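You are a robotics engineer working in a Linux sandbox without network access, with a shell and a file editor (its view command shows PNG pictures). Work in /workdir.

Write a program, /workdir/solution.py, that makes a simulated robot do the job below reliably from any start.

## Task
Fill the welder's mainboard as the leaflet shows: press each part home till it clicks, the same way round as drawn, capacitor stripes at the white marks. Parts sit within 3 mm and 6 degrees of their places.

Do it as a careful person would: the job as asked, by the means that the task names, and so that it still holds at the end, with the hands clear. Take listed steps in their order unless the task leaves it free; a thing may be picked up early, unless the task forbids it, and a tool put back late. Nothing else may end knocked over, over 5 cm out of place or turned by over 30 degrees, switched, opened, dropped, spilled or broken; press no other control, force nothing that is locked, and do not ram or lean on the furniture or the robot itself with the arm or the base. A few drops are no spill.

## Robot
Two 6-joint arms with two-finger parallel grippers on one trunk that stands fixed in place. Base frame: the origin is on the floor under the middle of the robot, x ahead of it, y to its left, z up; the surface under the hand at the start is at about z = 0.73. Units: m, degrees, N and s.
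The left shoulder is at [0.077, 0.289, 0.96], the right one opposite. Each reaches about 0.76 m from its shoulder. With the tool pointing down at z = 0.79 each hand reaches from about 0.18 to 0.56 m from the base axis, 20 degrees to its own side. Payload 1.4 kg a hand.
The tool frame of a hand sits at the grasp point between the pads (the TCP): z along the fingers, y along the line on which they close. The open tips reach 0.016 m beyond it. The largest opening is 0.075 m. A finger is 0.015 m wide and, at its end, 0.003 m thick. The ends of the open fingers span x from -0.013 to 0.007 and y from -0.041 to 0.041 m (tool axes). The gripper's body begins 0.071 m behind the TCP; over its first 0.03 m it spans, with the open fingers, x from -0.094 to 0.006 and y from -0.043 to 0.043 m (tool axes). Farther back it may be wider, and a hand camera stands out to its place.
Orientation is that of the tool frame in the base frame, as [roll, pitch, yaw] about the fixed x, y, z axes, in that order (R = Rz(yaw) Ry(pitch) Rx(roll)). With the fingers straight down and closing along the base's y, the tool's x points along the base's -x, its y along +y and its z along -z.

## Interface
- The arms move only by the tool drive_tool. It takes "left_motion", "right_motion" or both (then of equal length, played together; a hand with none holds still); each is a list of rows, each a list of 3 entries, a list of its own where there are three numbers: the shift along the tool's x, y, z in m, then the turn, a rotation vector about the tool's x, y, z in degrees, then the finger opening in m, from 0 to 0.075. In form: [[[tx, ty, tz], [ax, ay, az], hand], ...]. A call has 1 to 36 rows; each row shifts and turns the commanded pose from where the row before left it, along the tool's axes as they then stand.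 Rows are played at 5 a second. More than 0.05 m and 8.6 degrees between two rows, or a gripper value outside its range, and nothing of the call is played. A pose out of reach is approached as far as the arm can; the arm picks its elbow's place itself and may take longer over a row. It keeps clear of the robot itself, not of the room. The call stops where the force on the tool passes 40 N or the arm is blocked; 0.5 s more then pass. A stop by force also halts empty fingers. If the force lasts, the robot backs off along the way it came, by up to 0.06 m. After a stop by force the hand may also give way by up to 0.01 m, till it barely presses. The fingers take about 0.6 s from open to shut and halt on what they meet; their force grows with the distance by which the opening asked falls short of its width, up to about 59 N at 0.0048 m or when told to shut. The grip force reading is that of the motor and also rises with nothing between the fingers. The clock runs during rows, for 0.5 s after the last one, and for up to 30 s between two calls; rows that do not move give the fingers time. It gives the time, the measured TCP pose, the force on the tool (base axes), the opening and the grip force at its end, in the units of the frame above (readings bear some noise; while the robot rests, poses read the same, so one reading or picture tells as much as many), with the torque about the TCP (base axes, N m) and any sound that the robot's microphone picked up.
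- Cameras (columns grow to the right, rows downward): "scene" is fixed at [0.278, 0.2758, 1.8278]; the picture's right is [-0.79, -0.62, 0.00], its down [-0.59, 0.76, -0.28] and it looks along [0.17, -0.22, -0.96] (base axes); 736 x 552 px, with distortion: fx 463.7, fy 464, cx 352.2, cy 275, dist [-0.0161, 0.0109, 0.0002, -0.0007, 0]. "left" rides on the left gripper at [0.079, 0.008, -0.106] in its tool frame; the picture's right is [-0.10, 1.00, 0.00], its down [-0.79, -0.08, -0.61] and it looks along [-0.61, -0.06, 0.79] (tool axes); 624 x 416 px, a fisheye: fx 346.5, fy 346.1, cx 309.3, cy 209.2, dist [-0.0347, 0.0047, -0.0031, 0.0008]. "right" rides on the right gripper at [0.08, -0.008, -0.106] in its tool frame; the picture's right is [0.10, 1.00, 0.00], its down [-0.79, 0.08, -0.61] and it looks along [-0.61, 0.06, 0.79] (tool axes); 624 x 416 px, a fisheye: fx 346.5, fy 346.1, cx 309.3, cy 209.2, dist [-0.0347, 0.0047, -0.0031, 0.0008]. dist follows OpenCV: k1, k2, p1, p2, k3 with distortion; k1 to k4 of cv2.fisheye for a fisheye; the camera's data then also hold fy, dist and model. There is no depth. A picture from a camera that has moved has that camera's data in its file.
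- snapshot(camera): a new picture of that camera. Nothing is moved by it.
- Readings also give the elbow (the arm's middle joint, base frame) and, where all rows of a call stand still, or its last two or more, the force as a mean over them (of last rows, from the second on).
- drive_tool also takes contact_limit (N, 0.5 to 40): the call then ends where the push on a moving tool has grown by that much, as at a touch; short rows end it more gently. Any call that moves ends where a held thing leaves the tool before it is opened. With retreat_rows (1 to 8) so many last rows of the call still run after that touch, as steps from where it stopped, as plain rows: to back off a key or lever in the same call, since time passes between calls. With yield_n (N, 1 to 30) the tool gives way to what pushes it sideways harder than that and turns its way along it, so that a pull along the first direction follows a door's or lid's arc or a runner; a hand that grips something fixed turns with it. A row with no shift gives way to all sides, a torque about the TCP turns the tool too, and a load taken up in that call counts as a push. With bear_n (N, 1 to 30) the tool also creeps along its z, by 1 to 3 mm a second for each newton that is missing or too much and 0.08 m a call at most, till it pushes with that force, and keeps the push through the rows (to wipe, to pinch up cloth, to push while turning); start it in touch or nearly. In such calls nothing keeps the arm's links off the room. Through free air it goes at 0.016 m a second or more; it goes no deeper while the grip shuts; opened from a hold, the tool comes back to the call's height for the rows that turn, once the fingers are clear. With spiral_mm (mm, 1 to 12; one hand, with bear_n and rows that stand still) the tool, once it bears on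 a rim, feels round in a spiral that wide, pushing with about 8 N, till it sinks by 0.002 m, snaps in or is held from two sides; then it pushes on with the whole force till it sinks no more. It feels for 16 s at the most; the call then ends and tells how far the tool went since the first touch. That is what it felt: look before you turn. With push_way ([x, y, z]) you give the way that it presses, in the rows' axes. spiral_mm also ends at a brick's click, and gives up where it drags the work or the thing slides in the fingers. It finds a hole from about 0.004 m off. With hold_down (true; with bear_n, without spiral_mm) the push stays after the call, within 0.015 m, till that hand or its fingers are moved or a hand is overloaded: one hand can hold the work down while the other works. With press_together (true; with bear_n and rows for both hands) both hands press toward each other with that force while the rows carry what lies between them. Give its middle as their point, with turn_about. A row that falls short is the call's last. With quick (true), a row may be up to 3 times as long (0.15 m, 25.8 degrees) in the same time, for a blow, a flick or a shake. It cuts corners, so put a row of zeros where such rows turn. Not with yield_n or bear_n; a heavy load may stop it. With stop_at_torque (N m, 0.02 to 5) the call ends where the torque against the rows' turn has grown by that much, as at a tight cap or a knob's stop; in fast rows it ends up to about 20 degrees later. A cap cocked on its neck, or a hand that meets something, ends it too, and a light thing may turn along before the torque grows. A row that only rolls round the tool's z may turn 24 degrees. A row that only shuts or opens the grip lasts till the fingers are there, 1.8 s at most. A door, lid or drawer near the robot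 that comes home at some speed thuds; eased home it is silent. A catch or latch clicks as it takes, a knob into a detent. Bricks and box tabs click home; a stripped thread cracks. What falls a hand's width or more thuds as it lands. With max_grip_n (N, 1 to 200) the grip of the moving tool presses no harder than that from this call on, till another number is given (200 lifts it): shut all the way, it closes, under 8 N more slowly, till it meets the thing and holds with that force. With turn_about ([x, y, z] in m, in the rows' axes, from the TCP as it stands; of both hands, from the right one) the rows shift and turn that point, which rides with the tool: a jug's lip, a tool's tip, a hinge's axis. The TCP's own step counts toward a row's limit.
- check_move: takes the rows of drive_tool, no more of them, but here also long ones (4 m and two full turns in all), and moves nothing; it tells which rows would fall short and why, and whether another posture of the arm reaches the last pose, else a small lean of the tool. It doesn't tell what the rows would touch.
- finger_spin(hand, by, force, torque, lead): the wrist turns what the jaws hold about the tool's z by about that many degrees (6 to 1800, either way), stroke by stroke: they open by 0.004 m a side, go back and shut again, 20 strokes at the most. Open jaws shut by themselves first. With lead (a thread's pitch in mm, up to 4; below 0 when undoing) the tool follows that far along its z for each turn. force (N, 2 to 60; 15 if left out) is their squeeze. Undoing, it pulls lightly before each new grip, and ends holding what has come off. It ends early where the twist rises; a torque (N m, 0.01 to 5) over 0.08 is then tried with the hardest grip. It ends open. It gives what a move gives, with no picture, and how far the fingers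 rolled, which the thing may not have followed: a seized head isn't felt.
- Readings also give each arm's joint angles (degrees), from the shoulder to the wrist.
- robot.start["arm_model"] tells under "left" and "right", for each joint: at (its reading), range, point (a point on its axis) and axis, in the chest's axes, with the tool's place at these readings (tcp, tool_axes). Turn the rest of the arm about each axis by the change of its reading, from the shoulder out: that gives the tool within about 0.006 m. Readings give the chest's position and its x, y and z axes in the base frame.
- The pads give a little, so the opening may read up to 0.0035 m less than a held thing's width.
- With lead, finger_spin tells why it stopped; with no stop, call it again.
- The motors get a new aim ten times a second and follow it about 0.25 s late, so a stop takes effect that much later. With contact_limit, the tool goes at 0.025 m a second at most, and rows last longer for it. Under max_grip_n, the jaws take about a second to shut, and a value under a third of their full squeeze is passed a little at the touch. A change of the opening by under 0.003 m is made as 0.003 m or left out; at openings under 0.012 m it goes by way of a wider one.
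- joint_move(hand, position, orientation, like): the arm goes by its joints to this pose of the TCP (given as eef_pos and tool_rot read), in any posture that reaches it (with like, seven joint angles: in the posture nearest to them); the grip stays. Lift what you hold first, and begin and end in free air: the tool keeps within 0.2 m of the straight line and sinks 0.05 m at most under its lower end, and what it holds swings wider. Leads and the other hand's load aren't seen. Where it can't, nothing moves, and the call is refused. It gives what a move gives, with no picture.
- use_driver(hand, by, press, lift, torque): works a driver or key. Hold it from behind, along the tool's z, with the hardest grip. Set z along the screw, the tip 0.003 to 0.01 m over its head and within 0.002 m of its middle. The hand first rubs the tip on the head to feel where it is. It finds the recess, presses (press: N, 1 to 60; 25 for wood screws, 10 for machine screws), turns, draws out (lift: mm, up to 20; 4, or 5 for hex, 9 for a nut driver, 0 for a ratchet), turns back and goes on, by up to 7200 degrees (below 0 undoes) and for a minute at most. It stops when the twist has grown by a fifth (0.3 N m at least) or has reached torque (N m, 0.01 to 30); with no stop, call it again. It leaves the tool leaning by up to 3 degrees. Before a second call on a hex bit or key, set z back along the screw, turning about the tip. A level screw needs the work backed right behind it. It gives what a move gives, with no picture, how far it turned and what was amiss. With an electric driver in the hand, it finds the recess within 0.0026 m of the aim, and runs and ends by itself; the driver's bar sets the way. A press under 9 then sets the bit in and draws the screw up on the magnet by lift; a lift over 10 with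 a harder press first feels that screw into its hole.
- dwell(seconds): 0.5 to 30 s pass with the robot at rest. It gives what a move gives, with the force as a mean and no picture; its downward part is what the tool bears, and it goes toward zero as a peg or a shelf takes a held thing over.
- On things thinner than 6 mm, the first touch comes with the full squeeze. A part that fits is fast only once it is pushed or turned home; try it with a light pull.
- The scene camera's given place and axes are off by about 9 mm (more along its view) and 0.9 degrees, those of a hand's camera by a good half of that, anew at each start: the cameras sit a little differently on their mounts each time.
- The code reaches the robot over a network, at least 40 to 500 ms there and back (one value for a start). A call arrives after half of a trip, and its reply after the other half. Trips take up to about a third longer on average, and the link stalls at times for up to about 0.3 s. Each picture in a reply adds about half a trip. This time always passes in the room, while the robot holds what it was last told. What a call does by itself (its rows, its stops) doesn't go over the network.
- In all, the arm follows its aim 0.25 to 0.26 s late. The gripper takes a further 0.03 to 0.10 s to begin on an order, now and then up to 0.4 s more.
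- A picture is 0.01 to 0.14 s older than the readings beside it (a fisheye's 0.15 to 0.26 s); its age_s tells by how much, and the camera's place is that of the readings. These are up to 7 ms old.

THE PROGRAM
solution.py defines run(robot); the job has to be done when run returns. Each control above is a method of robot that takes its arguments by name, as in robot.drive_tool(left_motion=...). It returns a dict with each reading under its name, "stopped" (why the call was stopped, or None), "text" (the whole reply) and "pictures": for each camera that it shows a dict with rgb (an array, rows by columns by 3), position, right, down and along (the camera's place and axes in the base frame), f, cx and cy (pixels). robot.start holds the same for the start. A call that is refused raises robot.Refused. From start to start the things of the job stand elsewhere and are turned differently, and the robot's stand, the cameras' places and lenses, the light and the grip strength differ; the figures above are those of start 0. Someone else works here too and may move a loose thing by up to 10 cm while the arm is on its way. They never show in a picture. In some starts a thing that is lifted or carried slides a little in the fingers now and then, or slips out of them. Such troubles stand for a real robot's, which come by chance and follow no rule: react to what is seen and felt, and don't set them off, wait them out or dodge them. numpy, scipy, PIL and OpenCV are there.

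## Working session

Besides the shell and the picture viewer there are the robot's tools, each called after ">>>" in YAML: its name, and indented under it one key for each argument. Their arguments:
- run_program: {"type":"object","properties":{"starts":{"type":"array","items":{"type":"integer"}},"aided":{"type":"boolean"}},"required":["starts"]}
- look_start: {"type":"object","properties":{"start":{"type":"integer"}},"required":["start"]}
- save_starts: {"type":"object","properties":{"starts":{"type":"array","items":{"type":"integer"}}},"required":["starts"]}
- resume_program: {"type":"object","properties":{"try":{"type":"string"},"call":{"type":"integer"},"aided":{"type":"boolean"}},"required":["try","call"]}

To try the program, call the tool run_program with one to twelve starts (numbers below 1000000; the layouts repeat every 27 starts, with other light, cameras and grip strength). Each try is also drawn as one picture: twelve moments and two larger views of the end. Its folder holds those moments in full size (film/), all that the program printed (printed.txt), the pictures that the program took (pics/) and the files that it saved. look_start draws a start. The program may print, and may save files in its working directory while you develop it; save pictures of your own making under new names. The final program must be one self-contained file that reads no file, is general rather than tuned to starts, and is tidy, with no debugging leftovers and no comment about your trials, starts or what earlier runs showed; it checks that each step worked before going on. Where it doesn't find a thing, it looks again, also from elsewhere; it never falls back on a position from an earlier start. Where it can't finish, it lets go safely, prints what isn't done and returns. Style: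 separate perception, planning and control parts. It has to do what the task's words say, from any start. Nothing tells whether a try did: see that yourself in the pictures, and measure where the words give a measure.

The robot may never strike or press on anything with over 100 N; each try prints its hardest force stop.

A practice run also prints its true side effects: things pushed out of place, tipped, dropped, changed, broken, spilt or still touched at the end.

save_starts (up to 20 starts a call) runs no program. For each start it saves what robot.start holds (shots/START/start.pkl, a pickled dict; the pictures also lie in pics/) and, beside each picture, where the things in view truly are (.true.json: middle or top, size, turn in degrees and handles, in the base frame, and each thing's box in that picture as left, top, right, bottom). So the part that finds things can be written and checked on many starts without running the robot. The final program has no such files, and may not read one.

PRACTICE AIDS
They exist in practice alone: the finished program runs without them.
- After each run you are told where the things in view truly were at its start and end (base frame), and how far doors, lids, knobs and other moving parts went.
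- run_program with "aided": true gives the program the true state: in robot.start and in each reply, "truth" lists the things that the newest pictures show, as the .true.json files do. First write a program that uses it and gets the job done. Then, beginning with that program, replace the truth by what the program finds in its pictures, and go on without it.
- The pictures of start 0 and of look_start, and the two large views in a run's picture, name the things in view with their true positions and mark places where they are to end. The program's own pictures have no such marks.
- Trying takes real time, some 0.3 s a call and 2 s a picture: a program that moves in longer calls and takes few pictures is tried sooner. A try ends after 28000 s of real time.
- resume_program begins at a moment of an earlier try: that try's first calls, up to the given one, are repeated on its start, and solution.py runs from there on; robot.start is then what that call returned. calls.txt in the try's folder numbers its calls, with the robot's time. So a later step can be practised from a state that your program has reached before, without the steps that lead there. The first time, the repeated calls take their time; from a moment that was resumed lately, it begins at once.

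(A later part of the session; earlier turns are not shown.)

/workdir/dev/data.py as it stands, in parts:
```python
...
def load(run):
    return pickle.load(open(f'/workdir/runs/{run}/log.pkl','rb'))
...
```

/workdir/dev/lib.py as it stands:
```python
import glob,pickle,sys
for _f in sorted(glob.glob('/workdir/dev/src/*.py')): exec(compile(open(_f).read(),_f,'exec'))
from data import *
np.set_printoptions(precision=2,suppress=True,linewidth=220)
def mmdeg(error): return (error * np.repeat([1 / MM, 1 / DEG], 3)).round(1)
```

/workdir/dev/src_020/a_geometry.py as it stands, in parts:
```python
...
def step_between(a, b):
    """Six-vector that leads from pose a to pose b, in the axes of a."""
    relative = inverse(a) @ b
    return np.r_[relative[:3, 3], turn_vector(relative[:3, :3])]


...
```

```bash
cd /workdir/dev; cat src/c1_view.py
```

```text
TABLE = 0.73
WORK_AREA = np.array([[0.24, -0.62], [0.72, 0.62]])
SIGHT = 0.42
UNLIKE = 9.0
# Cells of the table behind the board, in the board's frame.
BEHIND_BOARD = np.dstack(np.meshgrid(row(181, 5 * MM), np.arange(0.09, 0.3, 5 * MM), -BOARD_HEIGHT))


class Item:
    """A loose part and where it was last seen; a stray one wasn't found as the parts are laid out."""

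    def __init__(self, kind, frame, stray=False):
        self.kind, self.frame, self.stray = kind, frame, stray
        self.merit = self.likeness = self.fill = 0.0

    def centre(self):
        return apply(self.frame, self.kind.middle)

    def squared(self):
        return upright(self.frame[:3, 3], yaw_of(self.frame))


class Scene:
    """What is known of the board and its parts.

    sought is the part in work, as last known; dropped, the kinds of which one may have fallen on the board.
    """

    def __init__(self):
        self.board = None
        self.filled = []
        self.loose = []
        self.sought = None
        self.dropped = set()
        self.paper = np.zeros(BEHIND_BOARD.shape[:2], np.float32)
        self.stand = None

    def place_stand(self, votes):
        """Put the leaflet's stand, in the board's frame, where a strip of paper has mat before it and at both sides."""
        self.paper += votes
        foot = best_placing(self.paper, BEHIND_BOARD, range(-21, 22, 3), lambda points: (
            2 * within(points, (-0.21, 0), (0.21, 0.03)) - within(points, (-0.24, -0.03), (0.24, 0.03))))
        self.stand = foot @ pose((0, -4 * MM, 0), turn([-12 * DEG, 0, 0]))

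    def move_board(self, board):
        """Take a better estimate of the board's pose; the parts were placed by it."""
        for item in self.loose:
            item.frame = board @ inverse(self.board) @ item.frame
        self.board = board

    def items(self, kind):
        return [item for item in self.loose if item.kind.base is kind]

    def missing(self, kind):
        """How many parts of this kind are neither seated nor known to lie somewhere."""
        return sum(place.kind is kind and place not in self.filled for place in LEAFLET) - len(self.items(kind))

    def table(self):
        return self.board[2, 3] - BOARD_HEIGHT

    def on_table(self):
        return [item for item in self.loose if item.frame[2, 3] < self.table() + BOARD_HEIGHT / 2]

    def board_pieces(self):
        return ([(BARE_BOARD, HERE)] + [(place.shape, place.frame) for place in LEAFLET]
                + [(shape, place.seat) for place in self.filled for shape, _ in place.kind.pieces])


def within(points, low, high):
    return ((points[..., :2] > low) & (points[..., :2] < high)).all(axis=-1)


def best_placing(votes, cells, yaws, pattern):
    """The pose, among these cells and degrees of yaw, at which a pattern of weights gathers the most votes."""
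    steps = row(101, cells[0, 1, 0] - cells[0, 0, 0])
    offsets, placings = np.dstack(np.meshgrid(steps, steps, 0)), []
    for yaw in np.radians(yaws):
        score = cv2.filter2D(votes, -1, np.float32(pattern(offsets @ turn(UP * yaw))), borderType=cv2.BORDER_CONSTANT)
        placings.append((score.max(), upright(cells[np.unravel_index(score.argmax(), score.shape)], yaw)))
    return max(placings, key=lambda placing: placing[0])[1]


def disc(radius):
    return cv2.getStructuringElement(cv2.MORPH_ELLIPSE, (2 * radius + 1,) * 2)


def mat_blue(image):
    red, green, blue = np.moveaxis(image, -1, 0)
    return (blue > 1.15 * red) & (blue > green) & (green > 0.72 * blue) & (blue > 80)


def tones(image):
    return np.log(np.asarray(image, np.float32) + 30)


def mismatch(seen, expected, shade, tint):
    """How unlike two colours are, given their leeway in brightness and in hue."""
    difference = tones(seen) - tones(expected)
    light = difference.mean(axis=-1)
    hue = ((difference - light[..., None]) ** 2).sum(axis=-1)
    return np.minimum((light / shade) ** 2 + hue / tint ** 2, UNLIKE)


def surface(image, region, colour):
    """A plain surface's colour across the picture, continued under what lies on it."""
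    small = cv2.resize(image, None, fx=0.25, fy=0.25, interpolation=cv2.INTER_AREA)
    region = cv2.resize(np.float32(region), None, fx=0.25, fy=0.25, interpolation=cv2.INTER_AREA) > 0.99
    plain = np.float32(colour)
    for shade, tint, reach in ((0.3, 0.07, 10), (0.16, 0.05, 6), (0.13, 0.04, 4), (0.12, 0.035, 3)):
        weight = np.float32(region * (1 - mismatch(small, plain, shade, tint) / UNLIKE) ** 2 + 1e-6)
        stack = np.dstack([small * weight[..., None], weight])
        stack = blurred(stack, reach) + 0.01 * blurred(stack, 4 * reach)
        plain = stack[..., :3] / stack[..., 3:]
    return cv2.resize(plain, image.shape[1::-1])


def grip_prior(kind, grip, slide, sink, pitch):
    """How far a held part may slide between the pads, sink, and pitch about them."""
    closing, up = np.eye(3)[1], grip[:3, 2]
    frame = pose(apply(grip, kind.pinch), np.c_[np.cross(closing, up), closing, up])
    return carried(spread((slide, 0.7, sink), (1, pitch, 5 if kind.round else 1)), inverse(frame) @ grip)


class View(Picture):
    """A hand camera's picture with its place in the room."""

    def __init__(self, lens, rgb, tool, mount, hand_pieces):
        super().__init__(lens, rgb, UP)
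        self.hand = Body(hand_pieces, mount)
        self.whole = np.r_[0, 0, lens.size]
        self.hold(tool, mount)
        self.balance()

    def hold(self, tool, mount):
        """Set the tool's pose in the room, and before the camera."""
        self.camera, self.mount = tool @ inverse(mount), mount
        self.up, self.hand.frame = self.camera[2, :3], mount

    def balance(self):
        """Scale the colours so that the mat has its usual one."""
        image = self.image[::4, ::4]
        mat = mat_blue(image) & (image[..., 2] < 250)
        if mat.sum() > 200:
            self.image *= np.float32(MAT) / np.median(image[mat], axis=0)

    def body(self, pieces, frame, glossy=False):
        return Body(pieces, inverse(self.camera) @ frame, glossy)

    def part(self, item):
        return self.body(item.kind.pieces, item.frame, item.kind is FUSE)

    def fixtures(self, scene):
        return [self.body(scene.board_pieces(), scene.board), self.body([(CRADLE, HERE)], scene.board), self.hand]

    def scenery(self, scene, without=None):
        return self.fixtures(scene) + [self.part(item) for item in scene.loose if item is not without]

    def ground(self, pixels, height):
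        """Where the rays through these pixels meet a level plane."""
        rays = self.lens.ray(pixels) @ self.camera[:3, :3].T
        return self.camera[:3, 3] + rays * (height - self.camera[2, 3]) / np.minimum(rays[..., 2:], -0.05)

    def pixel(self, point):
        return self.lens.project(apply(inverse(self.camera), point))

    def sample(self, layer, points):
        return cv2.remap(layer, np.float32(self.pixel(points)), None, cv2.INTER_LINEAR)

    def exposure(self, body, others):
        """The share of a body that is in the picture and not hidden."""
        pixels = self.lens.project(body.points())
        window = self.lens.window(body.points(), 1)
        if (window[2:] - window[:2]).min() < 4:
            return 0.0
        shown, alone = (Rendering(self.lens, bodies, window, self.up, 1).mask(0).sum()
                        for bodies in ([body] + others, [body]))
        return shown / max(alone, 1) * ((pixels > 0) & (pixels < self.lens.size)).all(axis=1).mean()

    def find_mount(self, expected, prior):
        """Where the tool truly sits before the camera, from the fingers' outline."""
        fits = []
        for depth in (-7 * MM, 0, 7 * MM):
            bodies = [Body(self.hand.pieces, shifted(self.mount, UP * depth))]
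            self.slide(bodies, 0, 24, 3)
            fits.append(self.fit(bodies, 0, prior, (6, 4, 3, 3, 2, 2, 1.5, 1, 1), expected))
        return max(fits, key=lambda fit: fit.likeness)

    def guess_board(self):
        """The board's rough pose: where a rectangle of its size takes in the most green and the least mat."""
        red, green, blue = np.moveaxis(blurred(self.image, 1.5), -1, 0)
        votes = np.float32((green > 1.25 * red) & (green > 1.15 * blue)) - ((blue > 1.25 * red) & (blue > 1.1 * green))
        votes[Rendering(self.lens, [self.hand], self.whole, self.up, 1).mask(0)] = 0
        cells = np.dstack(np.meshgrid(*(np.arange(*span, 4 * MM) for span in WORK_AREA.T), TABLE + BOARD_HEIGHT))
        corner = BARE_BOARD.outline.max(axis=0)[:2]
        return best_placing(self.sample(votes, cells), cells, range(-135, -45, 2),
                            lambda points: within(points, -corner, corner))

    def paper_votes(self, scene):
        """For the cells behind the board: 1 where something covers the mat, -1 where it is bare, 0 where unseen."""
        votes = np.float32(1 - 2 * mat_blue(blurred(self.image, 1.5)))
        votes[Rendering(self.lens, self.scenery(scene), self.whole, self.up, 1).patch > 0] = 0
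        return self.sample(votes, apply(scene.board, BEHIND_BOARD))

    def fit_board(self, scene, rough=False, extra=()):
        """The board's pose before the camera."""
        bodies = self.scenery(scene) + list(extra)
        if rough:
            whole = [Body(bodies[0].pieces + bodies[1].pieces, bodies[0].frame), self.hand]
            self.slide(whole, 0, 60, 5)
            bodies[0].frame = self.fit(whole, 0, spread(20, 5), (8, 6, 4, 3)).frame
        for scale in (3, 1.8, 1):
            bodies[1].frame = bodies[0].frame
            fit = self.fit(bodies, 0, spread(5, 1.5), (scale,))
        return fit

    def fit_item(self, item, others, prior, reach=0, scales=(4, 2.5, 1.5, 1)):
        """A part's pose in the room; the prior is in the room's axes."""
        bodies = [self.part(item)] + others
        if reach:
            self.slide(bodies, 0, reach, 2.5)
            self.keep_height(bodies[0], item)
        fit = self.fit(bodies, 0, carried(prior, pose(rotation=item.frame[:3, :3])), scales)
        fit.frame = self.camera @ fit.frame
        return fit

    def find_held(self, kind, taken, scene):
        """The held part's pose before the camera, and whether it has slid from where it was taken."""
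        others = self.scenery(scene)

        def fitted(grip, *leeway):
            bodies = [Body(kind.pieces, self.mount @ grip)] + others
            return self.fit(bodies, 0, grip_prior(kind, grip, *leeway), (2.5, 1.5, 1, 1))

        def best(fits):
            return max(fits, key=lambda fit: fit.likeness)

        fit = unmoved = fitted(taken, 0.2, 3, 0.03)
        depths = np.arange(4 * MM, kind.size[2] - kind.tips - 2 * MM, 5 * MM)
        if fit.likeness < 0.8:
            sunk = best(fitted(taken @ pose(-UP * depth), 0.2, 2, 0.03) for depth in depths)
            fit = sunk if sunk.likeness > max(fit.likeness + 0.15, 0.65) else fit
        if fit.likeness < 0.55 and kind is not FUSE:
            swung = best(fitted(turned(taken @ pose(-UP * depth), kind.pinch + UP * depth, [0, pitch * DEG, 0]), 3, 4, 5)
                         for depth in (0, 8 * MM) for pitch in (-39, -26, -13, 13, 26, 39))
            if swung.likeness > max(fit.likeness + 0.25, 0.7) and angle_between(fit.frame, swung.frame) > 11 * DEG:
                fit = swung
        return fit, fit is not unmoved

    def keep_height(self, body, item):
        """Move a body along its ray, back to the item's height."""
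        seen = apply(body.frame, item.kind.middle)
        share = (item.centre()[2] - self.camera[2, 3]) / min(self.camera[2, :3] @ seen, -0.02)
        body.frame = shifted(body.frame, seen * (share - 1))


class Search:
    """Finds the loose parts in a view: what the bare scene doesn't explain is matched to them."""

    def __init__(self, view, scene):
        self.view, self.scene = view, scene
        bare = view.fixtures(scene) + [view.body([(STAND, HERE)], scene.board @ scene.stand)]
        drawn = Rendering(view.lens, bare, view.whole, view.up, 1)
        points = view.ground(np.dstack(np.meshgrid(*map(np.arange, view.lens.size))), scene.table())[..., :2]
        near = within(points, *WORK_AREA) & (np.linalg.norm(points - view.camera[:2, 3], axis=-1) < SIGHT)
        on_mat = drawn.patch == 0
        on_board, on_sockets = ((drawn.paints == paint).all(axis=1)[drawn.patch] for paint in (PCB, BLACK))
        self.novelty = mismatch(view.image, drawn.paint(drawn.match_colours(view.image, 1.5)), 0.3, 0.1)
        for region, colour, tint in ((on_mat, MAT, 0.035), (on_board, PCB, 0.07)):
            plain = surface(view.image, region & near, colour)
            shade = np.where(view.image.sum(axis=-1) < plain.sum(axis=-1), 0.17, 0.09)
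            self.novelty[region] = mismatch(view.image, plain, shade, tint)[region]
        table = self.table_top(points, on_mat & near & (mismatch(view.image, MAT, 0.3, 0.06) < 4))
        self.on_mat, self.on_board = (cv2.erode(np.uint8(region & near), disc(2)) > 0
                                      for region in (on_mat & table, on_board | on_sockets))

    @staticmethod
    def table_top(points, mat):
        """Pixels that lie within the outline of the mat."""
        mat = cv2.erode(np.uint8(mat), disc(2)) > 0
        cells = np.clip((points - WORK_AREA[0]) / (2 * MM), 0, 999).astype(np.int32)
        plan = np.zeros((1000, 1000), np.uint8)
        if mat.any():
            cv2.fillConvexPoly(plan, cv2.convexHull(cells[mat]), 1)
        return plan[cells[..., 1], cells[..., 0]] > 0

    def run(self):
        """Bring the scene's loose parts up to date; gives the new ones."""
        scene, sought = self.scene, self.scene.sought
        self.update()
        poses = laid_out_poses(scene.table())
        if sought is None or scene.missing(sought.kind.base) <= 0:
            return self.discover(poses, self.on_mat)
        lost = sought.kind.base
        found = self.discover({**poses, **stray_poses(sought, scene.table())}, self.on_mat, lost)
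        if scene.missing(lost) > 0 and lost in scene.dropped:
            found += self.discover(stray_poses(sought, scene.board[2, 3] + 3 * MM), self.on_board, lost)
        return found

    def update(self):
        """Follow the known parts that are in view, and forget those that have gone."""
        view, scene = self.view, self.scene
        for item in sorted(scene.loose, key=self.distance):
            others = view.scenery(scene, item)
            if self.distance(item) > SIGHT or view.exposure(view.part(item), others) < 0.75:
                continue
            found = self.refined(item, others, reach=14)
            if (found.likeness > 0.5 and found.fill > 0.1 and not self.overlaps(found, item)
                    and not (item.stray and self.mistaken(found, others))):
                item.frame, item.likeness = found.frame, found.likeness
            else:
                scene.loose.remove(item)

    def mistaken(self, item, others):
        """Whether the same part in another attitude matches clearly better."""
        rival = self.explain(self.view.pixel(item.centre()), stray_poses(item, item.frame[2, 3]), others)
        return rival is not None and rival.merit > 1.25 * item.merit

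    def discover(self, poses, region, lost=None):
        """Add to the scene the parts that lie in a region, each in one of its given poses."""
        view, found = self.view, []
        left = np.float32(region & (self.novelty > 0.6 * UNLIKE))
        for item in self.scene.loose:
            left[self.covered(item)] = 0
        for _ in range(20):
            _, strength, _, seed = cv2.minMaxLoc(blurred(left, 3.5) * left)
            if strength < 0.55:
                break
            item = self.explain(np.array(seed), poses, view.scenery(self.scene))
            cv2.circle(left, seed, 12, 0, -1)
            if item and item.fill > 0.25 and item.likeness > 0.72:
                item.stray = item.kind.base is lost
                left[self.covered(item)] = 0
                if self.stands_out(item):
                    self.scene.loose.append(item)
                    found.append(item)
        return found

    def distance(self, item):
        return np.linalg.norm(item.centre() - self.view.camera[:3, 3])

    def covered(self, item, margin=4):
        drawn = Rendering(self.view.lens, [self.view.part(item)], self.view.whole, self.view.up, 1)
        return cv2.dilate(np.uint8(drawn.mask(0)), disc(margin)) > 0

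    def stands_out(self, item):
        """Whether a part is in full view, and more than a piece of the leaflet or another large thing."""
        view, scene = self.view, self.scene
        if within(apply(inverse(scene.board @ scene.stand), item.centre()), (-0.26, -0.02), (0.26, 0.2)):
            return False
        around = self.covered(item, 9) & ~self.covered(item)
        for other in scene.loose:
            around &= ~self.covered(other)
        return (around.any() and (self.novelty[around] > 0.6 * UNLIKE).mean() < 0.4
                and view.exposure(view.part(item), view.scenery(scene)) > 0.75 and not self.overlaps(item))

    def overlaps(self, item, former=None):
        return any(np.linalg.norm(item.centre() - other.centre()) < 0.4 * (min(item.kind.size) + min(other.kind.size))
                   for other in self.scene.loose if other is not former)

    def explain(self, seed, poses, others):
        """The part that best accounts for the pixels round a seed."""
        guesses = [sorted((self.placed(kind, frame, seed) for frame in frames), key=lambda item: -item.merit)[:2]
                   for kind, frames in poses.items()]
        leading = sorted(guesses, key=lambda pair: -pair[0].merit)[:3 if len(poses) == len(KINDS) else 5]
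        fitted = [self.refined(item, others) for pair in leading for item in pair if item.merit > 0]
        return max(fitted, key=lambda item: item.merit, default=None)

    def placed(self, kind, frame, seed):
        """A part in this attitude, moved round the seed to where its colours match best."""
        view = self.view
        height = apply(frame, kind.middle)[2]
        item = Item(kind, shifted(frame, view.ground(seed, height) - apply(frame, kind.middle)))
        body = view.part(item)
        reach = int(0.4 * np.ptp(view.lens.project(body.points()), axis=0).max()) + 2
        _, item.merit, _, best = cv2.minMaxLoc(self.gains([body], reach)[0])
        item.frame = shifted(item.frame, view.ground(seed + best - reach, height) - item.centre())
        return item

    def gains(self, bodies, reach):
        """By how many pixels the first body explains the picture better, at each shift; and its area."""
        view = self.view
        window = view.lens.window(bodies[0].points(), 1)
        total = np.zeros((2 * reach + 1,) * 2, np.float32)
        if (window[2:] - window[:2]).min() < 4:
            return total, 1
        drawn = Rendering(view.lens, bodies, window, view.up, 1)
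        size, middle = tuple(window[2:] - window[:2] + 2 * reach), tuple((window[2:] + window[:2] - 1) / 2)
        image, novelty = (cv2.getRectSubPix(np.float32(layer), size, middle) for layer in (view.image, self.novelty))
        shown = drawn.mask(0)
        levels = np.round(drawn.colours[:, 0] / drawn.paints[:, 0] * 3)
        classes = np.unique(np.c_[drawn.paints, levels], axis=0, return_inverse=True)[1].ravel()[drawn.patch]
        for index in np.unique(classes[shown]):
            mask = shown & (classes == index)
            colour = drawn.colours[drawn.patch[mask]].mean(axis=0)
            gain = novelty - mismatch(image, colour, 0.27, 0.075 + 0.3 * tones(colour).std()) - 1
            total += cv2.matchTemplate(np.float32(gain), np.float32(mask), cv2.TM_CCORR)
        return total / UNLIKE, max(shown.sum(), 1)

    def refined(self, item, others, reach=0):
        """The item fitted to the picture; its merit is the area that it explains, by how well."""
        fit = self.view.fit_item(item, others, spread((8, 8, 2.5), (1, 1, 20)), reach, (3, 2, 1.3, 1))
        item = Item(item.kind, fit.frame, item.stray)
        gain, area = self.gains([self.view.part(item)] + others, 0)
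        item.likeness, item.fill = fit.likeness, gain[0, 0] / area
        item.merit = gain[0, 0] * max(fit.likeness - 0.5, 0) ** 2
        return item


def laid_out_poses(table):
    """Upright poses in which the parts are laid out."""
    return {kind: [upright(UP * table, (yaw - 90) * DEG) for yaw in (-36, -12, 12, 36)] for kind in KINDS}


def stray_poses(last, level):
    """Poses in which a part may have come to rest; of those that look the same, the nearest to its last one."""
    base, before, poses = last.kind.base, last.frame @ last.kind.attitude, {}
    alike = range(0, 360, 360 if base.sided else 90 if base is COVER else 180)
    for kind, yaw in itertools.product(base.stances, range(0, 360, 24)):
        frame = upright(UP * level, yaw * DEG)
        turns = [angle_between(before, frame @ kind.attitude @ upright(0, spin * DEG)) for spin in alike]
        if turns[0] < min(turns) + 15 * DEG:
            poses.setdefault(kind, []).append(frame)
    return poses
```

```bash
cd /workdir/dev; cat src/f_control.py; cat logs.py
```

```text
# ----------------------------------------------------------------- Control

STIFFNESS = np.array([80.0, 80, 80, 10, 10, 10])
# How far a command must lead its link to drag it backward and forward.
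FRICTION = np.radians([[-0.58, -2.25, -0.9, -1.3, -1.22, -0.94], [0.56, 1.75, 0.8, 1.15, 1.17, 0.94]])
# Play between motor and link, and the lead at which it is taken up.
PLAY = np.radians([[0.19, 0.08, 0, 0, 0.12, 0.09], [0.15, 1.6, 1, 1, 1, 0.85]])
# How far a joint strays from where a short move should leave it.
SCATTER = np.radians([0.1, 0.08, 0.2, 0.08, 0.07, 0.1])
SMALLEST_MOVE = np.radians([0.04, 0.04, 0.08, 0.06, 0.06, 0.1])


class Halted(Exception):
    """The robot has cut a move short."""


class Arm:
    """One arm, moved joint by joint with its friction made up for."""

    def __init__(self, robot, hand, calibration):
        self.robot, self.hand, self.calibration = robot, hand, calibration
        self.chain = calibration.chains[hand]
        self.friction = FRICTION.copy()
        self.jaw = WIDEST
        self.correction = np.eye(4)
        self.push = np.zeros(3)
        self.sounds = []
        self.command = self.chain.read(robot.start, hand)
        self.aim = self.chain.forward(self.command)
        self.in_step = False
        self.take(robot.start)

    def take(self, reply):
        self.reply = reply
        self.sense(self.chain.read(reply, self.hand))
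        self.opening = reply[self.hand + "_opening"]
        self.sounds += re.findall(r"\b(snap|pop)", reply.get("text", "").partition("heard:")[2])
        if "heard:" in reply.get("text", ""):  #dev
            say("heard", reply["text"].partition("heard:")[2].split("\n")[0])  #dev

    def sense(self, joints):
        self.joints = joints
        self.links = joints - PLAY[0] * np.clip((self.command - joints) / PLAY[1], -1, 1)

    def tool(self, links=None):
        return self.correction @ self.calibration.tool(self.hand, self.links if links is None else links)[0]

    def jacobian(self, links, point):
        """How a point that rides with the tool moves and turns, in the base axes."""
        frame, jacobian = self.calibration.tool(self.hand, links)
        return adjoint(pose(-frame[:3, :3] @ point)) @ jacobian

    def reach(self, goal, links=None):
        return self.calibration.reach(self.hand, inverse(self.correction) @ goal,
                                      self.links if links is None else links)

    def jump(self, joints):
        """Let the arm find its own way to these joints; the command is then known exactly."""
        frame = self.chain.forward(joints)
        position = frame[:3, 3].round(4)
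        angles = Rotation.from_matrix(frame[:3, :3]).as_euler("xyz", degrees=True).round(1)
        like = np.insert(np.degrees(joints), 2, 0)
        try:
            self.robot.joint_move(hand=self.hand, position=position.tolist(), orientation=angles.tolist(),
                                  like=like.round(1).tolist())
        except self.robot.Refused:
            return
        self.aim = pose(position, Rotation.from_euler("xyz", angles, degrees=True).as_matrix())
        self.command, self.in_step = joints, True
        self.take(self.robot.dwell(seconds=0.6))

    def regain_step(self):
        """In free air: after a stop, make the robot's command the one that is assumed here."""
        if not self.in_step:
            self.jump(self.links + self.friction.mean(axis=0))

    def lose_step(self):
        """The robot has given up the command; it now holds about the pose that it reads."""
        self.aim, self.command, self.push = read_pose(self.reply, self.hand), self.joints, np.zeros(3)
        self.in_step = False

    def rows_to(self, command):
        """Rows that take the commanded pose to these joints, rounded as the robot rounds them."""
        goal, rows = self.chain.forward(command), []
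        step = step_between(self.aim, goal)
        count = int(max(np.linalg.norm(step[:3]) / 0.047, np.linalg.norm(step[3:]) / (8 * DEG))) + 1
        for left in range(count, 0, -1):
            step = step_between(self.aim, goal) / left
            shift, angles = step[:3].round(4), np.degrees(step[3:]).round(2)
            self.aim = self.aim @ pose(shift, turn(np.radians(angles)))
            rows.append([shift.tolist(), angles.tolist(), round(float(self.jaw), 4)])
        self.command = command
        return rows

    def play(self, commands):
        """Send joint commands, five a second."""
        low, high = self.chain.limits
        commands = np.clip(commands, np.where(np.arange(6) == ELBOW, 0.5 * ELBOW_MIN, low), high)
        rows = [entry for command in commands for entry in self.rows_to(command)]
        for first in range(0, len(rows), 36):
            reply = self.robot.drive_tool(**{self.hand + "_motion": rows[first:first + 36]})
            self.take(reply)
            clipped = "out of reach" in reply["text"]
            # A block between two calls isn't reported; it shows as a firm push that has gone.
            eased = -self.push[2] > 10 and reply[self.hand + "_force"][2] < -0.4 * self.push[2]
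            if reply["stopped"] or clipped or eased:
                say("!!", reply["stopped"], re.findall("out of reach.*", reply["text"]), "EASED" * bool(eased and not reply["stopped"]))  #dev
                self.lose_step()
                if clipped and not reply["stopped"]:
                    self.regain_step()
                raise Halted

    def lead(self, sides):
        return np.where(sides > 0, self.friction[1], self.friction[0])

    def slack(self, share=0.6):
        """A command under which no joint slips."""
        middle = self.friction.mean(axis=0)
        return self.links + middle + share * (np.clip(self.command - self.links, *self.friction) - middle)

    def follow(self, path, least=SMALLEST_MOVE, learn=True):
        """Take the links along a path of joint angles; a joint doesn't turn back for less than the least move."""
        commands, resting = [], self.slack()
        held, sides, run = self.links, np.zeros(6), np.zeros(6)
        for links in path:
            move = links - held
            moving = (np.abs(move) > least) | (move * sides > 0)
            turning = moving & (move * sides <= 0)
            sides = np.where(moving, np.sign(move), sides)
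            if turning.any() and not commands:
                commands.append(np.where(turning, held + 0.85 * self.lead(sides), resting))
            run = np.where(turning, 0, run) + moving * np.abs(move)
            held = np.where(moving, links, held)
            commands.append(np.where(sides == 0, resting, held + self.lead(sides)))
        self.push = np.zeros(3)
        fast = np.abs(np.diff([self.links, *path], axis=0)).max() > 4 * DEG
        self.play(commands + commands[-1:] * (3 if fast else 1))
        astray = np.abs(held - self.links).max() if learn else 0
        if astray > 1.5 * DEG:
            say("out of step", ((held - self.links) / DEG).round(1))  #dev
            self.in_step = False
        if astray > 6 * DEG:
            self.lose_step()
            raise Halted
        if learn and self.in_step:
            miss = np.clip(held - self.links, -0.6 * DEG, 0.6 * DEG) * (run > 0.5 * DEG)
            self.friction += 0.4 * miss * [sides < 0, sides > 0]
            self.friction = np.clip(self.friction, FRICTION - 0.9 * DEG, FRICTION + 0.9 * DEG)

    def line(self, links, goal, shares):
        """The joints at these shares of the straight way to a goal."""
        start, path = self.tool(links), []
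        for share in shares:
            links = self.reach(blend(start, goal, share), links)[0]
            path.append(links)
        return path

    def glide(self, *legs):
        """Move the tool in straight lines; a leg is a goal pose and a step length."""
        path = [self.links]
        for goal, pace in legs:
            step = step_between(self.tool(path[-1]), goal)
            count = int(max(np.linalg.norm(step[:3]), 0.3 * np.linalg.norm(step[3:])) / pace) + 2
            shares = np.arange(1, count + 1) / count
            path += self.line(path[-1], goal, 0.4 * shares + 0.3 * (1 - np.cos(np.pi * shares)))
        self.follow(path[1:], 2 * SMALLEST_MOVE)

    def creep(self, goal):
        """Go slowly toward a pose that the tool may not get to."""
        rows = int(np.linalg.norm(goal[:3, 3] - self.tool()[:3, 3]) / (2.5 * MM)) + 2
        self.follow(self.line(self.links, goal, np.arange(1, rows + 1) / rows), learn=False)

    def landing(self, links, grip, goal):
        """How a held part would miss its goal if the shoulder lowered it, and how the joints change that."""
        jacobian = self.jacobian(links, grip[:3, 3])
        onto_level = np.eye(6)
        onto_level[:2, 2] = -jacobian[:2, SHOULDER] / jacobian[2, SHOULDER]
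        return onto_level @ pose_error(self.tool(links) @ grip, goal), onto_level @ jacobian

    def nudge(self, grip, goal, height, leeway):
        """Bring a held part closer to this height over its goal with the fewest joints; False if it is there."""
        error, jacobian = self.landing(self.links, grip, goal)
        error[2] += height
        return self.correct(error, jacobian, leeway)

    def steer(self, goal, leeway):
        return self.correct(pose_error(self.tool(), goal), self.jacobian(self.links, np.zeros(3)), leeway)

    def correct(self, error, jacobian, leeway):
        error, jacobian = error / leeway, jacobian / leeway[:, None]
        if np.abs(error).max() < 1:
            return False
        options = []
        for count in range(1, 7):
            for chosen in map(list, itertools.combinations(range(6), count)):
                move = np.zeros(6)
                move[chosen] = np.linalg.lstsq(jacobian[:, chosen], error, rcond=None)[0]
                risk = ((jacobian[:, chosen] * SCATTER[chosen]) ** 2).sum()
                options.append((((jacobian @ move - error) ** 2).sum() + risk, move))
        move = min(options, key=lambda option: option[0])[1]
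        self.follow([self.links + move * share for share in (0.5, 1)])
        return True

    def lower(self, point, depth):
        """Lower a point that rides with the tool, by the shoulder alone."""
        move = np.eye(6)[SHOULDER] * -depth / self.jacobian(self.links, point)[2, SHOULDER]
        self.follow([self.links + move * share for share in np.linspace(0, 1, 6)[1:]], learn=False)

    def bear(self, point, force, way, goal=None, rows=5):
        """Press with a point that rides with the tool, ready to give this way, while the tool goes to a goal."""
        shares = np.linspace(0, 1, rows + 1)
        path = [self.links] * len(shares) if goal is None else self.line(self.links, goal, shares)
        jacobians = [self.jacobian(links, point) for links in path]
        giving = np.linalg.solve(jacobians[-1], np.r_[way / np.linalg.norm(way) * MM, 0, 0, 0]) / (0.05 * DEG)
        middle, band = self.friction.mean(axis=0), np.ptp(self.friction, axis=0) / 2
        ready = band * np.clip(giving + (path[-1] - self.links) / (0.3 * DEG), -1, 1)
        commands = [links + middle + ready + jacobian[:3].T @ push / STIFFNESS
                    for links, jacobian, push in zip(path, jacobians, np.linspace(self.push, force, len(shares)))]
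        self.push = force
        self.play([commands[0] - 0.15 * ready] + commands[1:] + commands[-1:])

    def relax(self):
        """Slowly take all push off the tool; a firm one in two steps, to feel that it was still there."""
        for share in (0.7, 0) if np.linalg.norm(self.push) > 15 else (0,):
            rows = 2 + int((1 - share) * np.linalg.norm(self.push) / 4)
            rest = self.links + self.friction.mean(axis=0)
            self.push = share * self.push
            self.play(np.linspace(self.command, rest + share * (self.command - rest), rows + 1)[1:])

    def set_jaw(self, opening):
        self.jaw = min(opening, WIDEST)
        self.play([self.slack(0.85)] * 2)


class Eye:
    """A hand's camera."""

    def __init__(self, robot, arm):
        self.robot, self.arm, self.gripper = robot, arm, Gripper(arm.hand)
        data = robot.start["pictures"][arm.hand]
        self.lens = Lens(data)
        self.mount = self.nominal = inverse(read_camera(data)) @ arm.chain.forward(arm.joints)
        self.mount_prior = carried(spread((2.8, 2.8, 5.5), 0.4), self.mount)
        self.settle_mount(self.view(data))

    def view(self, data):
        return View(self.lens, data["rgb"], self.arm.tool(), self.mount, self.gripper.pieces(self.arm.opening))

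    def look(self):
        """A new view; the camera's data tell where the arm has crept to since its last reading."""
        arm = self.arm
        data = self.robot.snapshot(camera=arm.hand)["pictures"][arm.hand]
        arm.sense(arm.chain.reach(read_camera(data) @ self.nominal, arm.joints)[0])
        return self.view(data)

    def settle_mount(self, view):
        fit = view.find_mount(self.mount, self.mount_prior)
        if fit.likeness > 0.55:
            self.mount, self.mount_prior = fit.frame, self.mount_prior + 0.1 * fit.information
        return fit
from lib import *
import os
def views(run):
    st,L=load(run); out=[]
    P=[p for p in sorted(glob.glob(f'/workdir/runs/{run}/pics/*.png'),key=lambda p:int(os.path.basename(p).split('_')[0])) if not os.path.basename(p).startswith('000')]
    calls={n:k for t,n,k in L if t=='call'}; shots=[n for n in calls if calls[n]['name']=='snapshot']
    P=P[len(P)-len(shots):]; files=dict(zip(shots,P))
    for t,n,k in L:
        if t=='view' and n in files: out.append(dict(k,n=n,run=run,file=files[n]))
    return st,L,out
def mkview(st,v,tool=None,mount=None,_c={}):
    h=v['hand']; key=(v['run'],h)
    if key not in _c: _c[key]=(Lens(st['pictures'][h]),Gripper(h))
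    lens,g=_c[key]
    return View(lens,np.ascontiguousarray(cv2.imread(v['file'])[:,:,::-1]),v['tool'] if tool is None else tool,v['mount'] if mount is None else mount,g.pieces(v['opening']))
def up(a): return np.clip(a,0,255).astype(np.uint8)[::-1,::-1,::-1]
```

```bash
cd /workdir/runs/022_start59; ls pics | head -40; ls pics | wc -l; ls pics | grep -E "^(21[0-9]|22[0-9])"
```

```text
000_left.json
000_left.png
000_right.json
000_right.png
000_scene.json
000_scene.png
011_right.json
011_right.png
014_right.json
014_right.png
016_right.json
016_right.png
019_right.json
019_right.png
022_right.json
022_right.png
025_right.json
025_right.png
032_left.json
032_left.png
035_left.json
035_left.png
037_left.json
037_left.png
040_left.json
040_left.png
043_left.json
043_left.png
046_left.json
046_left.png
049_left.json
049_left.png
051_left.json
051_left.png
055_left.json
055_left.png
058_left.json
058_left.png
062_left.json
062_left.png
674
212_left.json
212_left.png
214_left.json
214_left.png
216_left.json
216_left.png
225_left.json
225_left.png
227_left.json
227_left.png
229_left.json
229_left.png
```

```bash
cd /workdir/dev; cat > m1.py <<'E'
from logs import *
import sys
for run in sorted(os.listdir('/workdir/runs')):
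    if not run.startswith(('017','019','020','021','022')): continue
    st,L=load(run)
    out=[]
    for h in ('left','right'):
        vs=[k for t,n,k in L if t=='view' and k['hand']==h]
        nominal=vs[0]['mount']
        out.append(f"{h[0]} {mmdeg(step_between(nominal,vs[1]['mount']))} {mmdeg(step_between(nominal,vs[-1]['mount']))}")
    print(run,*out)
E
python3 m1.py; cat ov.py
```

```text
017_start10 l [ 4.1  1.5 -9.2 -0.3 -0.3  0.3] [ 3.6  1.5 -9.3 -0.3 -0.4  0.1] r [-0.7 -2.  -3.9  1.1 -0.5  0.5] [-1.5 -2.2 -4.1  1.2 -1.2  0.2]
017_start11 l [ 5.6 -5.  -8.9  0.6 -0.3  0. ] [ 5.  -4.9 -9.   0.5 -0.8  0.1] r [ 5.7 -1.9 -4.4  0.1 -0.3  0.4] [ 4.8 -2.3 -4.7  0.3 -1.   0.4]
017_start12 l [ 3.1 -1.1  1.5 -0.3 -0.2  0.2] [ 2.3 -0.9  1.2 -0.3 -1.   0.5] r [-4.1 -1.9  3.8  0.2  0.3  0.5] [-4.7 -2.2  3.7  0.2 -0.1  0.1]
017_start14 l [-2.1  4.1 -2.4 -0.1 -0.9 -0.1] [-2.4  4.3 -2.5 -0.1 -1.2  0.2] r [-4.1  2.5 -2.9  0.4 -0.2  0.1] [-5.   2.2 -3.1  0.2 -1.1 -0.7]
017_start15 l [ 0.2  1.8 -0.5 -0.5  0.  -0.4] [-0.2  2.  -0.7 -0.5 -0.4 -0.2] r [ 1.4  2.5  1.8  0.1  0.2 -0.2] [ 0.4  2.3  1.8  0.1 -0.6 -0.6]
017_start17 l [-3.9 -4.4 -1.2  0.2 -0.5  0.2] [-4.3 -4.2 -1.5  0.2 -1.   0.5] r [ 1.5 -7.6 -6.   0.5  0.1  0.2] [ 0.7 -7.8 -6.1  0.5 -0.6 -0.1]
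017_start18 l [-3.3 -0.5  2.7  0.   0.2 -0.7] [-3.9 -0.   2.4 -0.1 -0.5 -0.2] r [-0.6 -5.5  2.1  0.7 -0.1  1.2] [-1.4 -5.9  1.9  0.7 -0.8  0.9]
017_start19 l [ 6.2 -0.4 -2.5  0.2 -0.3 -0.1] [ 5.5 -0.2 -2.6  0.2 -1.   0.3] r [ 1.  -4.4 -2.5  0.   0.2  0.3] [ 0.3 -4.6 -2.6  0.1 -0.3  0.1]
017_start5 l [ 5.7  2.7 -8.6 -0.1  0.  -0.3] [ 5.4  2.9 -8.8 -0.2 -0.2 -0.3] r [ 3.2 -0.5 -6.1 -0.  -0.7  0.6] [ 2.3 -0.9 -6.4 -0.  -1.6  0. ]
017_start7 l [-4.3  2.6  2.7 -1.  -0.9 -0.4] [-4.9  2.8  2.6 -0.9 -1.4 -0.1] r [-3.   1.9  2.6 -0.  -0.2 -0.1] [-3.7  1.6  2.6  0.  -0.7 -0.4]
017_start8 l [ 3.3  3.4 -0.6 -0.3 -0.3 -1.1] [ 2.6  3.7 -0.8 -0.4 -1.  -0.9] r [ 1.1  0.1  1.8 -0.2 -0.2 -0.4] [ 0.5 -0.1  1.7 -0.2 -0.6 -0.6]
017_start9 l [ 8.9 -1.4 -4.8  0.   0.  -0.1] [ 8.4 -1.2 -5.   0.1 -0.3  0. ] r [-2.6 -4.5 -0.6  0.6 -0.2  1.1] [-3.3 -4.8 -0.9  0.6 -0.9  0.7]
019_start32 l [-9.6  4.7 -0.7  0.  -0.3 -0.7] [-10.    4.8  -0.9   0.1  -0.6  -0.5] r [-6.9  2.2  8.6  0.1 -0.2  0. ] [-8.   2.   8.4  0.  -1.1 -0.5]
019_start35 l [-5.9  2.1  4.5 -0.4 -0.2 -0.2] [-6.5  2.3  4.4 -0.4 -0.7 -0. ] r [-6.9 -0.4  8.1  0.2 -0.8  0.1] [-7.6 -0.5  8.1  0.3 -1.2  0.1]
019_start39 l [-6.   3.4 -3.3 -0.2 -1.  -0.9] [-6.8  3.7 -3.4 -0.3 -1.6 -0.9] r [ 0.8 -1.2 -4.9  0.4 -1.   0.4] [-0.  -1.3 -5.   0.5 -1.7  0.2]
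019_start40 l [ 4.   2.5 -1.2 -0.1 -0.8  0.4] [ 3.3  2.7 -1.4 -0.1 -1.4  0.5] r [  8.9   2.7 -13.2   0.3  -0.3   0.3] [  8.1   2.5 -13.4   0.4  -1.1   0.2]
019_start43 l [-5.5  1.6  2.   0.1  0.2 -0.2] [-5.8  1.7  1.9  0.2 -0.   0. ] r [ 7.4 -2.5  3.1  0.5  0.   0.2] [ 6.8 -2.7  3.   0.5 -0.5  0.1]
019_start44 l [-4.8  1.8 -2.8 -0.3  0.1  0.1] [-5.2  2.1 -3.1 -0.3 -0.3  0.3] r [-1.2 -5.  -3.6  1.1 -0.5  0.5] [-2.  -5.3 -3.9  1.1 -1.3  0.1]
019_start54 l [-0.  -2.5  1.9 -0.   0.1  0.3] [-0.5 -2.3  1.8 -0.1 -0.4  0.6] r [ 4.7 -1.2 -8.6 -0.2 -0.2  0.4] [ 3.8 -1.6 -8.8 -0.2 -0.9  0.2]
019_start55 l [-1.5  3.9  1.1  0.1  0.2 -0.3] [-2.   3.9  1.1  0.2 -0.1 -0.4] r [-2.4  3.3 -5.2  0.1 -0.4  0. ] [-3.1  3.1 -5.3  0.1 -1.  -0.2]
019_start56 l [-4.   6.   3.3 -0.4 -0.  -0.7] [-4.4  6.4  3.2 -0.4 -0.4 -0.3] r [-1.  -0.   1.6  0.3 -0.4  0.4] [-1.8 -0.3  1.4  0.4 -1.1  0.1]
019_start57 l [-6.3 -5.1  5.3  0.2 -0.1 -0.2] [-6.8 -5.1  5.2  0.3 -0.5 -0.2] r [-5.6  0.9  8.6 -0.3 -0.4 -0.2] [-6.5  0.8  8.6 -0.3 -1.1 -0.6]
019_start58 l [ 1.2 -6.   0.4 -0.  -0.1 -0.1] [ 0.7 -5.7  0.2  0.  -0.5  0.2] r [-4.7  3.9 -1.2  0.1  0.4  0.4] [-5.5  3.8 -1.5  0.  -0.5  0.3]
019_start60 l [-3.1 -5.3  8.2 -0.1 -0.1  0.2] [-3.6 -5.2  8.  -0.1 -0.6  0.4] r [ 3.6  1.4 -6.1  0.2 -0.1  0.3] [ 2.7  1.1 -6.3  0.3 -0.8  0.2]
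020_start30 l [-0.4 -5.6  5.6  0.1  0.2  0.4] [-1.2 -5.4  5.4  0.1 -0.4  0.7] r [ 1.2 -1.4 -4.5 -0.2 -0.4  0.6] [ 0.4 -1.7 -4.6 -0.1 -1.   0.3]
020_start31 l [ 2.8 -1.2 -5.5  0.5 -0.1 -0.2] [ 2.3 -1.  -5.6  0.4 -0.6 -0.1] r [-13.2  -0.4   7.2   0.2  -0.7   0.4] [-13.9  -0.7   7.1   0.2  -1.2   0.1]
020_start33 l [ 4.7  2.8 -3.9  0.2 -0.3 -0.1] [ 4.3  2.9 -4.1  0.2 -0.6  0.1] r [-2.5 -6.2 -7.4  0.6 -0.7  0.5] [-3.4 -6.6 -7.4  0.6 -1.4  0.1]
020_start56 l [-4.   6.   3.3 -0.4 -0.  -0.7] [-4.4  6.4  3.1 -0.4 -0.5 -0.4] r [-1.  -0.   1.6  0.3 -0.4  0.4] [-1.9 -0.3  1.4  0.4 -1.2  0. ]
020_start57 l [-6.3 -5.1  5.3  0.2 -0.1 -0.2] [-6.8 -5.1  5.1  0.3 -0.6 -0.2] r [-5.6  0.9  8.7 -0.3 -0.4 -0.1] [-6.5  0.8  8.6 -0.3 -1.1 -0.6]
020_start61 l [-6.2  2.1  4.2  0.1  0.3 -0.7] [-6.7  2.2  4.   0.2 -0.1 -0.5] r [ 9.9 -5.1 -9.5  0.3 -0.5  0.6] [ 9.2 -5.5 -9.6  0.3 -1.   0.3]
021_start28 l [ 1.5  0.4 -2.2  0.1 -0.5 -0.4] [ 1.   0.5 -2.3  0.1 -0.8 -0.3] r [ 1.1 -0.9  3.1  0.4 -0.2  0.7] [ 0.4 -1.2  2.9  0.6 -0.9  0.6]
021_start30 l [-0.4 -5.6  5.6  0.1  0.2  0.5] [-1.2 -5.4  5.4  0.1 -0.4  0.7] r [ 1.2 -1.4 -4.5 -0.2 -0.3  0.6] [ 0.4 -1.7 -4.6 -0.1 -1.   0.3]
021_start33 l [ 4.7  2.8 -3.9  0.2 -0.3 -0.1] [ 4.3  2.9 -4.   0.2 -0.7  0.1] r [-2.5 -6.2 -7.3  0.6 -0.7  0.5] [-3.4 -6.7 -7.4  0.7 -1.3  0.1]
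021_start35 l [-5.9  2.1  4.5 -0.4 -0.2 -0.2] [-6.5  2.3  4.4 -0.4 -0.7  0. ] r [-6.9 -0.4  8.1  0.2 -0.8  0.1] [-7.5 -0.5  8.1  0.3 -1.2  0.1]
021_start44 l [-4.8  1.8 -2.8 -0.3  0.1  0.1] [-5.2  2.1 -3.1 -0.3 -0.3  0.3] r [-1.2 -5.  -3.6  1.1 -0.5  0.5] [-2.  -5.3 -3.9  1.1 -1.2  0.1]
021_start54 l [-0.  -2.5  1.9 -0.   0.1  0.3] [-0.5 -2.3  1.8 -0.  -0.4  0.6] r [ 4.7 -1.2 -8.6 -0.2 -0.2  0.4] [ 3.8 -1.6 -8.8 -0.1 -1.   0.2]
021_start57 l [-6.3 -5.1  5.3  0.2 -0.1 -0.2] [-6.9 -5.   5.1  0.2 -0.6 -0.1] r [-5.6  0.9  8.6 -0.3 -0.4 -0.2] [-6.5  0.7  8.6 -0.2 -1.1 -0.6]
021_start62 l [-0.8  1.8 -2.6 -0.3 -0.5 -0.4] [-1.3  2.  -2.7 -0.4 -0.9 -0.2] r [ 2.4  2.7 -9.6  0.1 -0.3  0.2] [ 1.6  2.4 -9.8  0.1 -1.  -0.2]
021_start63 l [-5.7 -5.1 -1.2  1.  -0.5 -0.1] [-6.3 -4.9 -1.4  1.  -0.9  0.1] r [-3.4 -2.1  0.3  0.1 -0.2  0.7] [-4.2 -2.4  0.2  0.2 -0.8  0.3]
021_start64 l [-1.4  2.8  3.7  0.  -0.4 -0.1] [-1.8  2.9  3.6  0.  -0.7 -0. ] r [-6.1  2.5  5.6  0.4 -0.2 -0.1] [-7.   2.3  5.5  0.5 -1.  -0.4]
022_start34 l [ 1.  -4.7 -1.4  0.4  0.3  0.2] [ 0.5 -4.6 -1.6  0.4 -0.3  0.4] r [ 7.2  0.6 -7.1  0.1 -0.8 -0.1] [ 6.5  0.4 -7.2  0.2 -1.4 -0.3]
022_start36 l [-2.3  3.5 -3.  -0.4 -0.8 -0.4] [-2.6  3.6 -3.2 -0.3 -1.1 -0.2] r [ 3.3 -5.6  4.8  0.2  0.3  0.7] [ 2.6 -5.9  4.7  0.2 -0.3  0.4]
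022_start37 l [ 1.2 -3.3 -0.5  0.  -0.3 -0. ] [ 0.6 -3.2 -0.7  0.  -0.8  0.1] r [-8.7  1.8 -1.1 -0.4 -1.   0.3] [-9.6  1.7 -1.2 -0.4 -1.8  0.1]
022_start59 l [11.  -0.5 -7.7 -0.3 -0.7 -0.3] [10.4 -0.2 -7.9 -0.5 -1.2 -0.1] r [-1.1  0.6  7.7  2.1  1.5  1.8] [-1.1  0.6  7.7  2.1  1.5  1.8]
022_start65 l [-1.9 -0.1 -2.3 -0.2 -0.4 -0.1] [-2.5  0.1 -2.5 -0.2 -0.9 -0. ] r [ 2.4  2.1 -8.  -0.3 -0.8 -0.4] [ 1.6  1.9 -8.1 -0.3 -1.4 -0.5]
022_start66 l [-1.8  2.6 10.  -0.2 -0.5 -0.7] [-2.5  2.8  9.9 -0.3 -1.1 -0.6] r [-1.6  2.8 -6.  -0.3 -0.4  0.4] [-2.4  2.6 -6.3 -0.1 -1.3  0.3]
022_start68 l [-1.4 -0.7  5.3  0.1 -0.3  0.2] [-2.1 -0.5  5.   0.3 -1.   0.5] r [ 3.8 -0.3 -2.2 -0.4 -0.7  0.5] [ 3.2 -0.4 -2.4 -0.4 -1.2  0.2]
022_start69 l [-2.7 -3.4  4.3 -0.   0.5 -0.2] [-3.5 -3.2  4.1  0.  -0.2  0. ] r [ 6.1  0.3 -9.   0.5 -0.3  0.7] [ 5.3  0.  -9.3  0.6 -1.1  0.6]
022_start72 l [ 2.9 -2.2 -2.1  0.4  0.2 -0.3] [ 2.1 -1.9 -2.3  0.3 -0.5 -0.1] r [ 3.7  1.1  1.5  0.3 -0.  -0.2] [ 2.9  0.7  1.3  0.4 -0.8 -0.6]
022_start73 l [ 6.4  1.6 -1.5 -0.2 -0.5 -0.6] [ 5.6  1.8 -1.7 -0.3 -1.3 -0.3] r [-1.2 -1.6  0.3  0.1 -0.5  0.6] [-2.  -1.9  0.1  0.2 -1.1  0.5]
022_start84 l [ 8.3 -2.2 -7.5  0.3 -0.  -0.2] [ 7.7 -2.  -7.7  0.2 -0.6 -0.1] r [-7.5 -3.6  6.   0.5 -0.7  0.5] [-8.2 -3.9  5.9  0.6 -1.1  0.3]
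022_start87 l [ 3.9 -5.8 -4.1  0.4  0.5  0. ] [ 3.4 -5.6 -4.3  0.3 -0.1  0.1] r [-4.4  4.  -3.1  0.1 -0.5 -0.2] [-5.3  3.8 -3.3  0.1 -1.3 -0.7]
from logs import *
def obs(run):
    st,L,V=views(run); byn={v['n']:v for v in V}; out=[]
    for t,n,k in L:
        if t=='observe' and n in byn: out.append(dict(byn[n],**k))
    return st,out
def edges(w,bodies,win,z=3):
    x0,y0,x1,y1=win
    im=cv2.resize(np.clip(w.image[y0:y1,x0:x1],0,255).astype(np.uint8),None,fx=z,fy=z,interpolation=cv2.INTER_CUBIC)
    w.lens.rays.setdefault(z,None)
    if w.lens.rays[z] is None: w.lens.rays[z]=w.lens.grid(z)
    r=Rendering(w.lens,bodies,np.array(win),w.up,z); P=r.patch
    e=np.zeros(P.shape,bool); e[1:]|=P[1:]!=P[:-1]; e[:,1:]|=P[:,1:]!=P[:,:-1]
    o=im.copy(); own=r.owners[P]; o[e]=(0,255,255); o[e&(own==0)]=(255,0,255)
    g=lambda a:(255*(a/255.)**.7).astype(np.uint8)
    return up(g(im)),up(g(o))
def bodies_of(w,o):
    sc=Scene(); sc.filled=[LEAFLET[i] for i in o['filled']]
    return [Body([(KINDS[o['kind']].shape,HERE)],o['part']),Body(sc.board_pieces(),o['board']),w.hand]
def show(st,o,half=(80,70),z=3):
    w=mkview(st,o); b=bodies_of(w,o); c=w.lens.project(apply(o['part'],[0,0,.012])).astype(int)
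    c=np.clip(c,half,w.lens.size-half); return edges(w,b,np.r_[c-half,c+half],z)
if __name__=='__main__':
    ims=[]
    for a in sys.argv[1:]:
        s,n=a.split(':'); st,O=obs(s if '_' in s else f'010_start{s}'); o=min(O,key=lambda o:abs(o['n']-int(n))); print(o['n'],KINDS[o['kind']].name); ims+=show(st,o)
    montage(ims,4)
```

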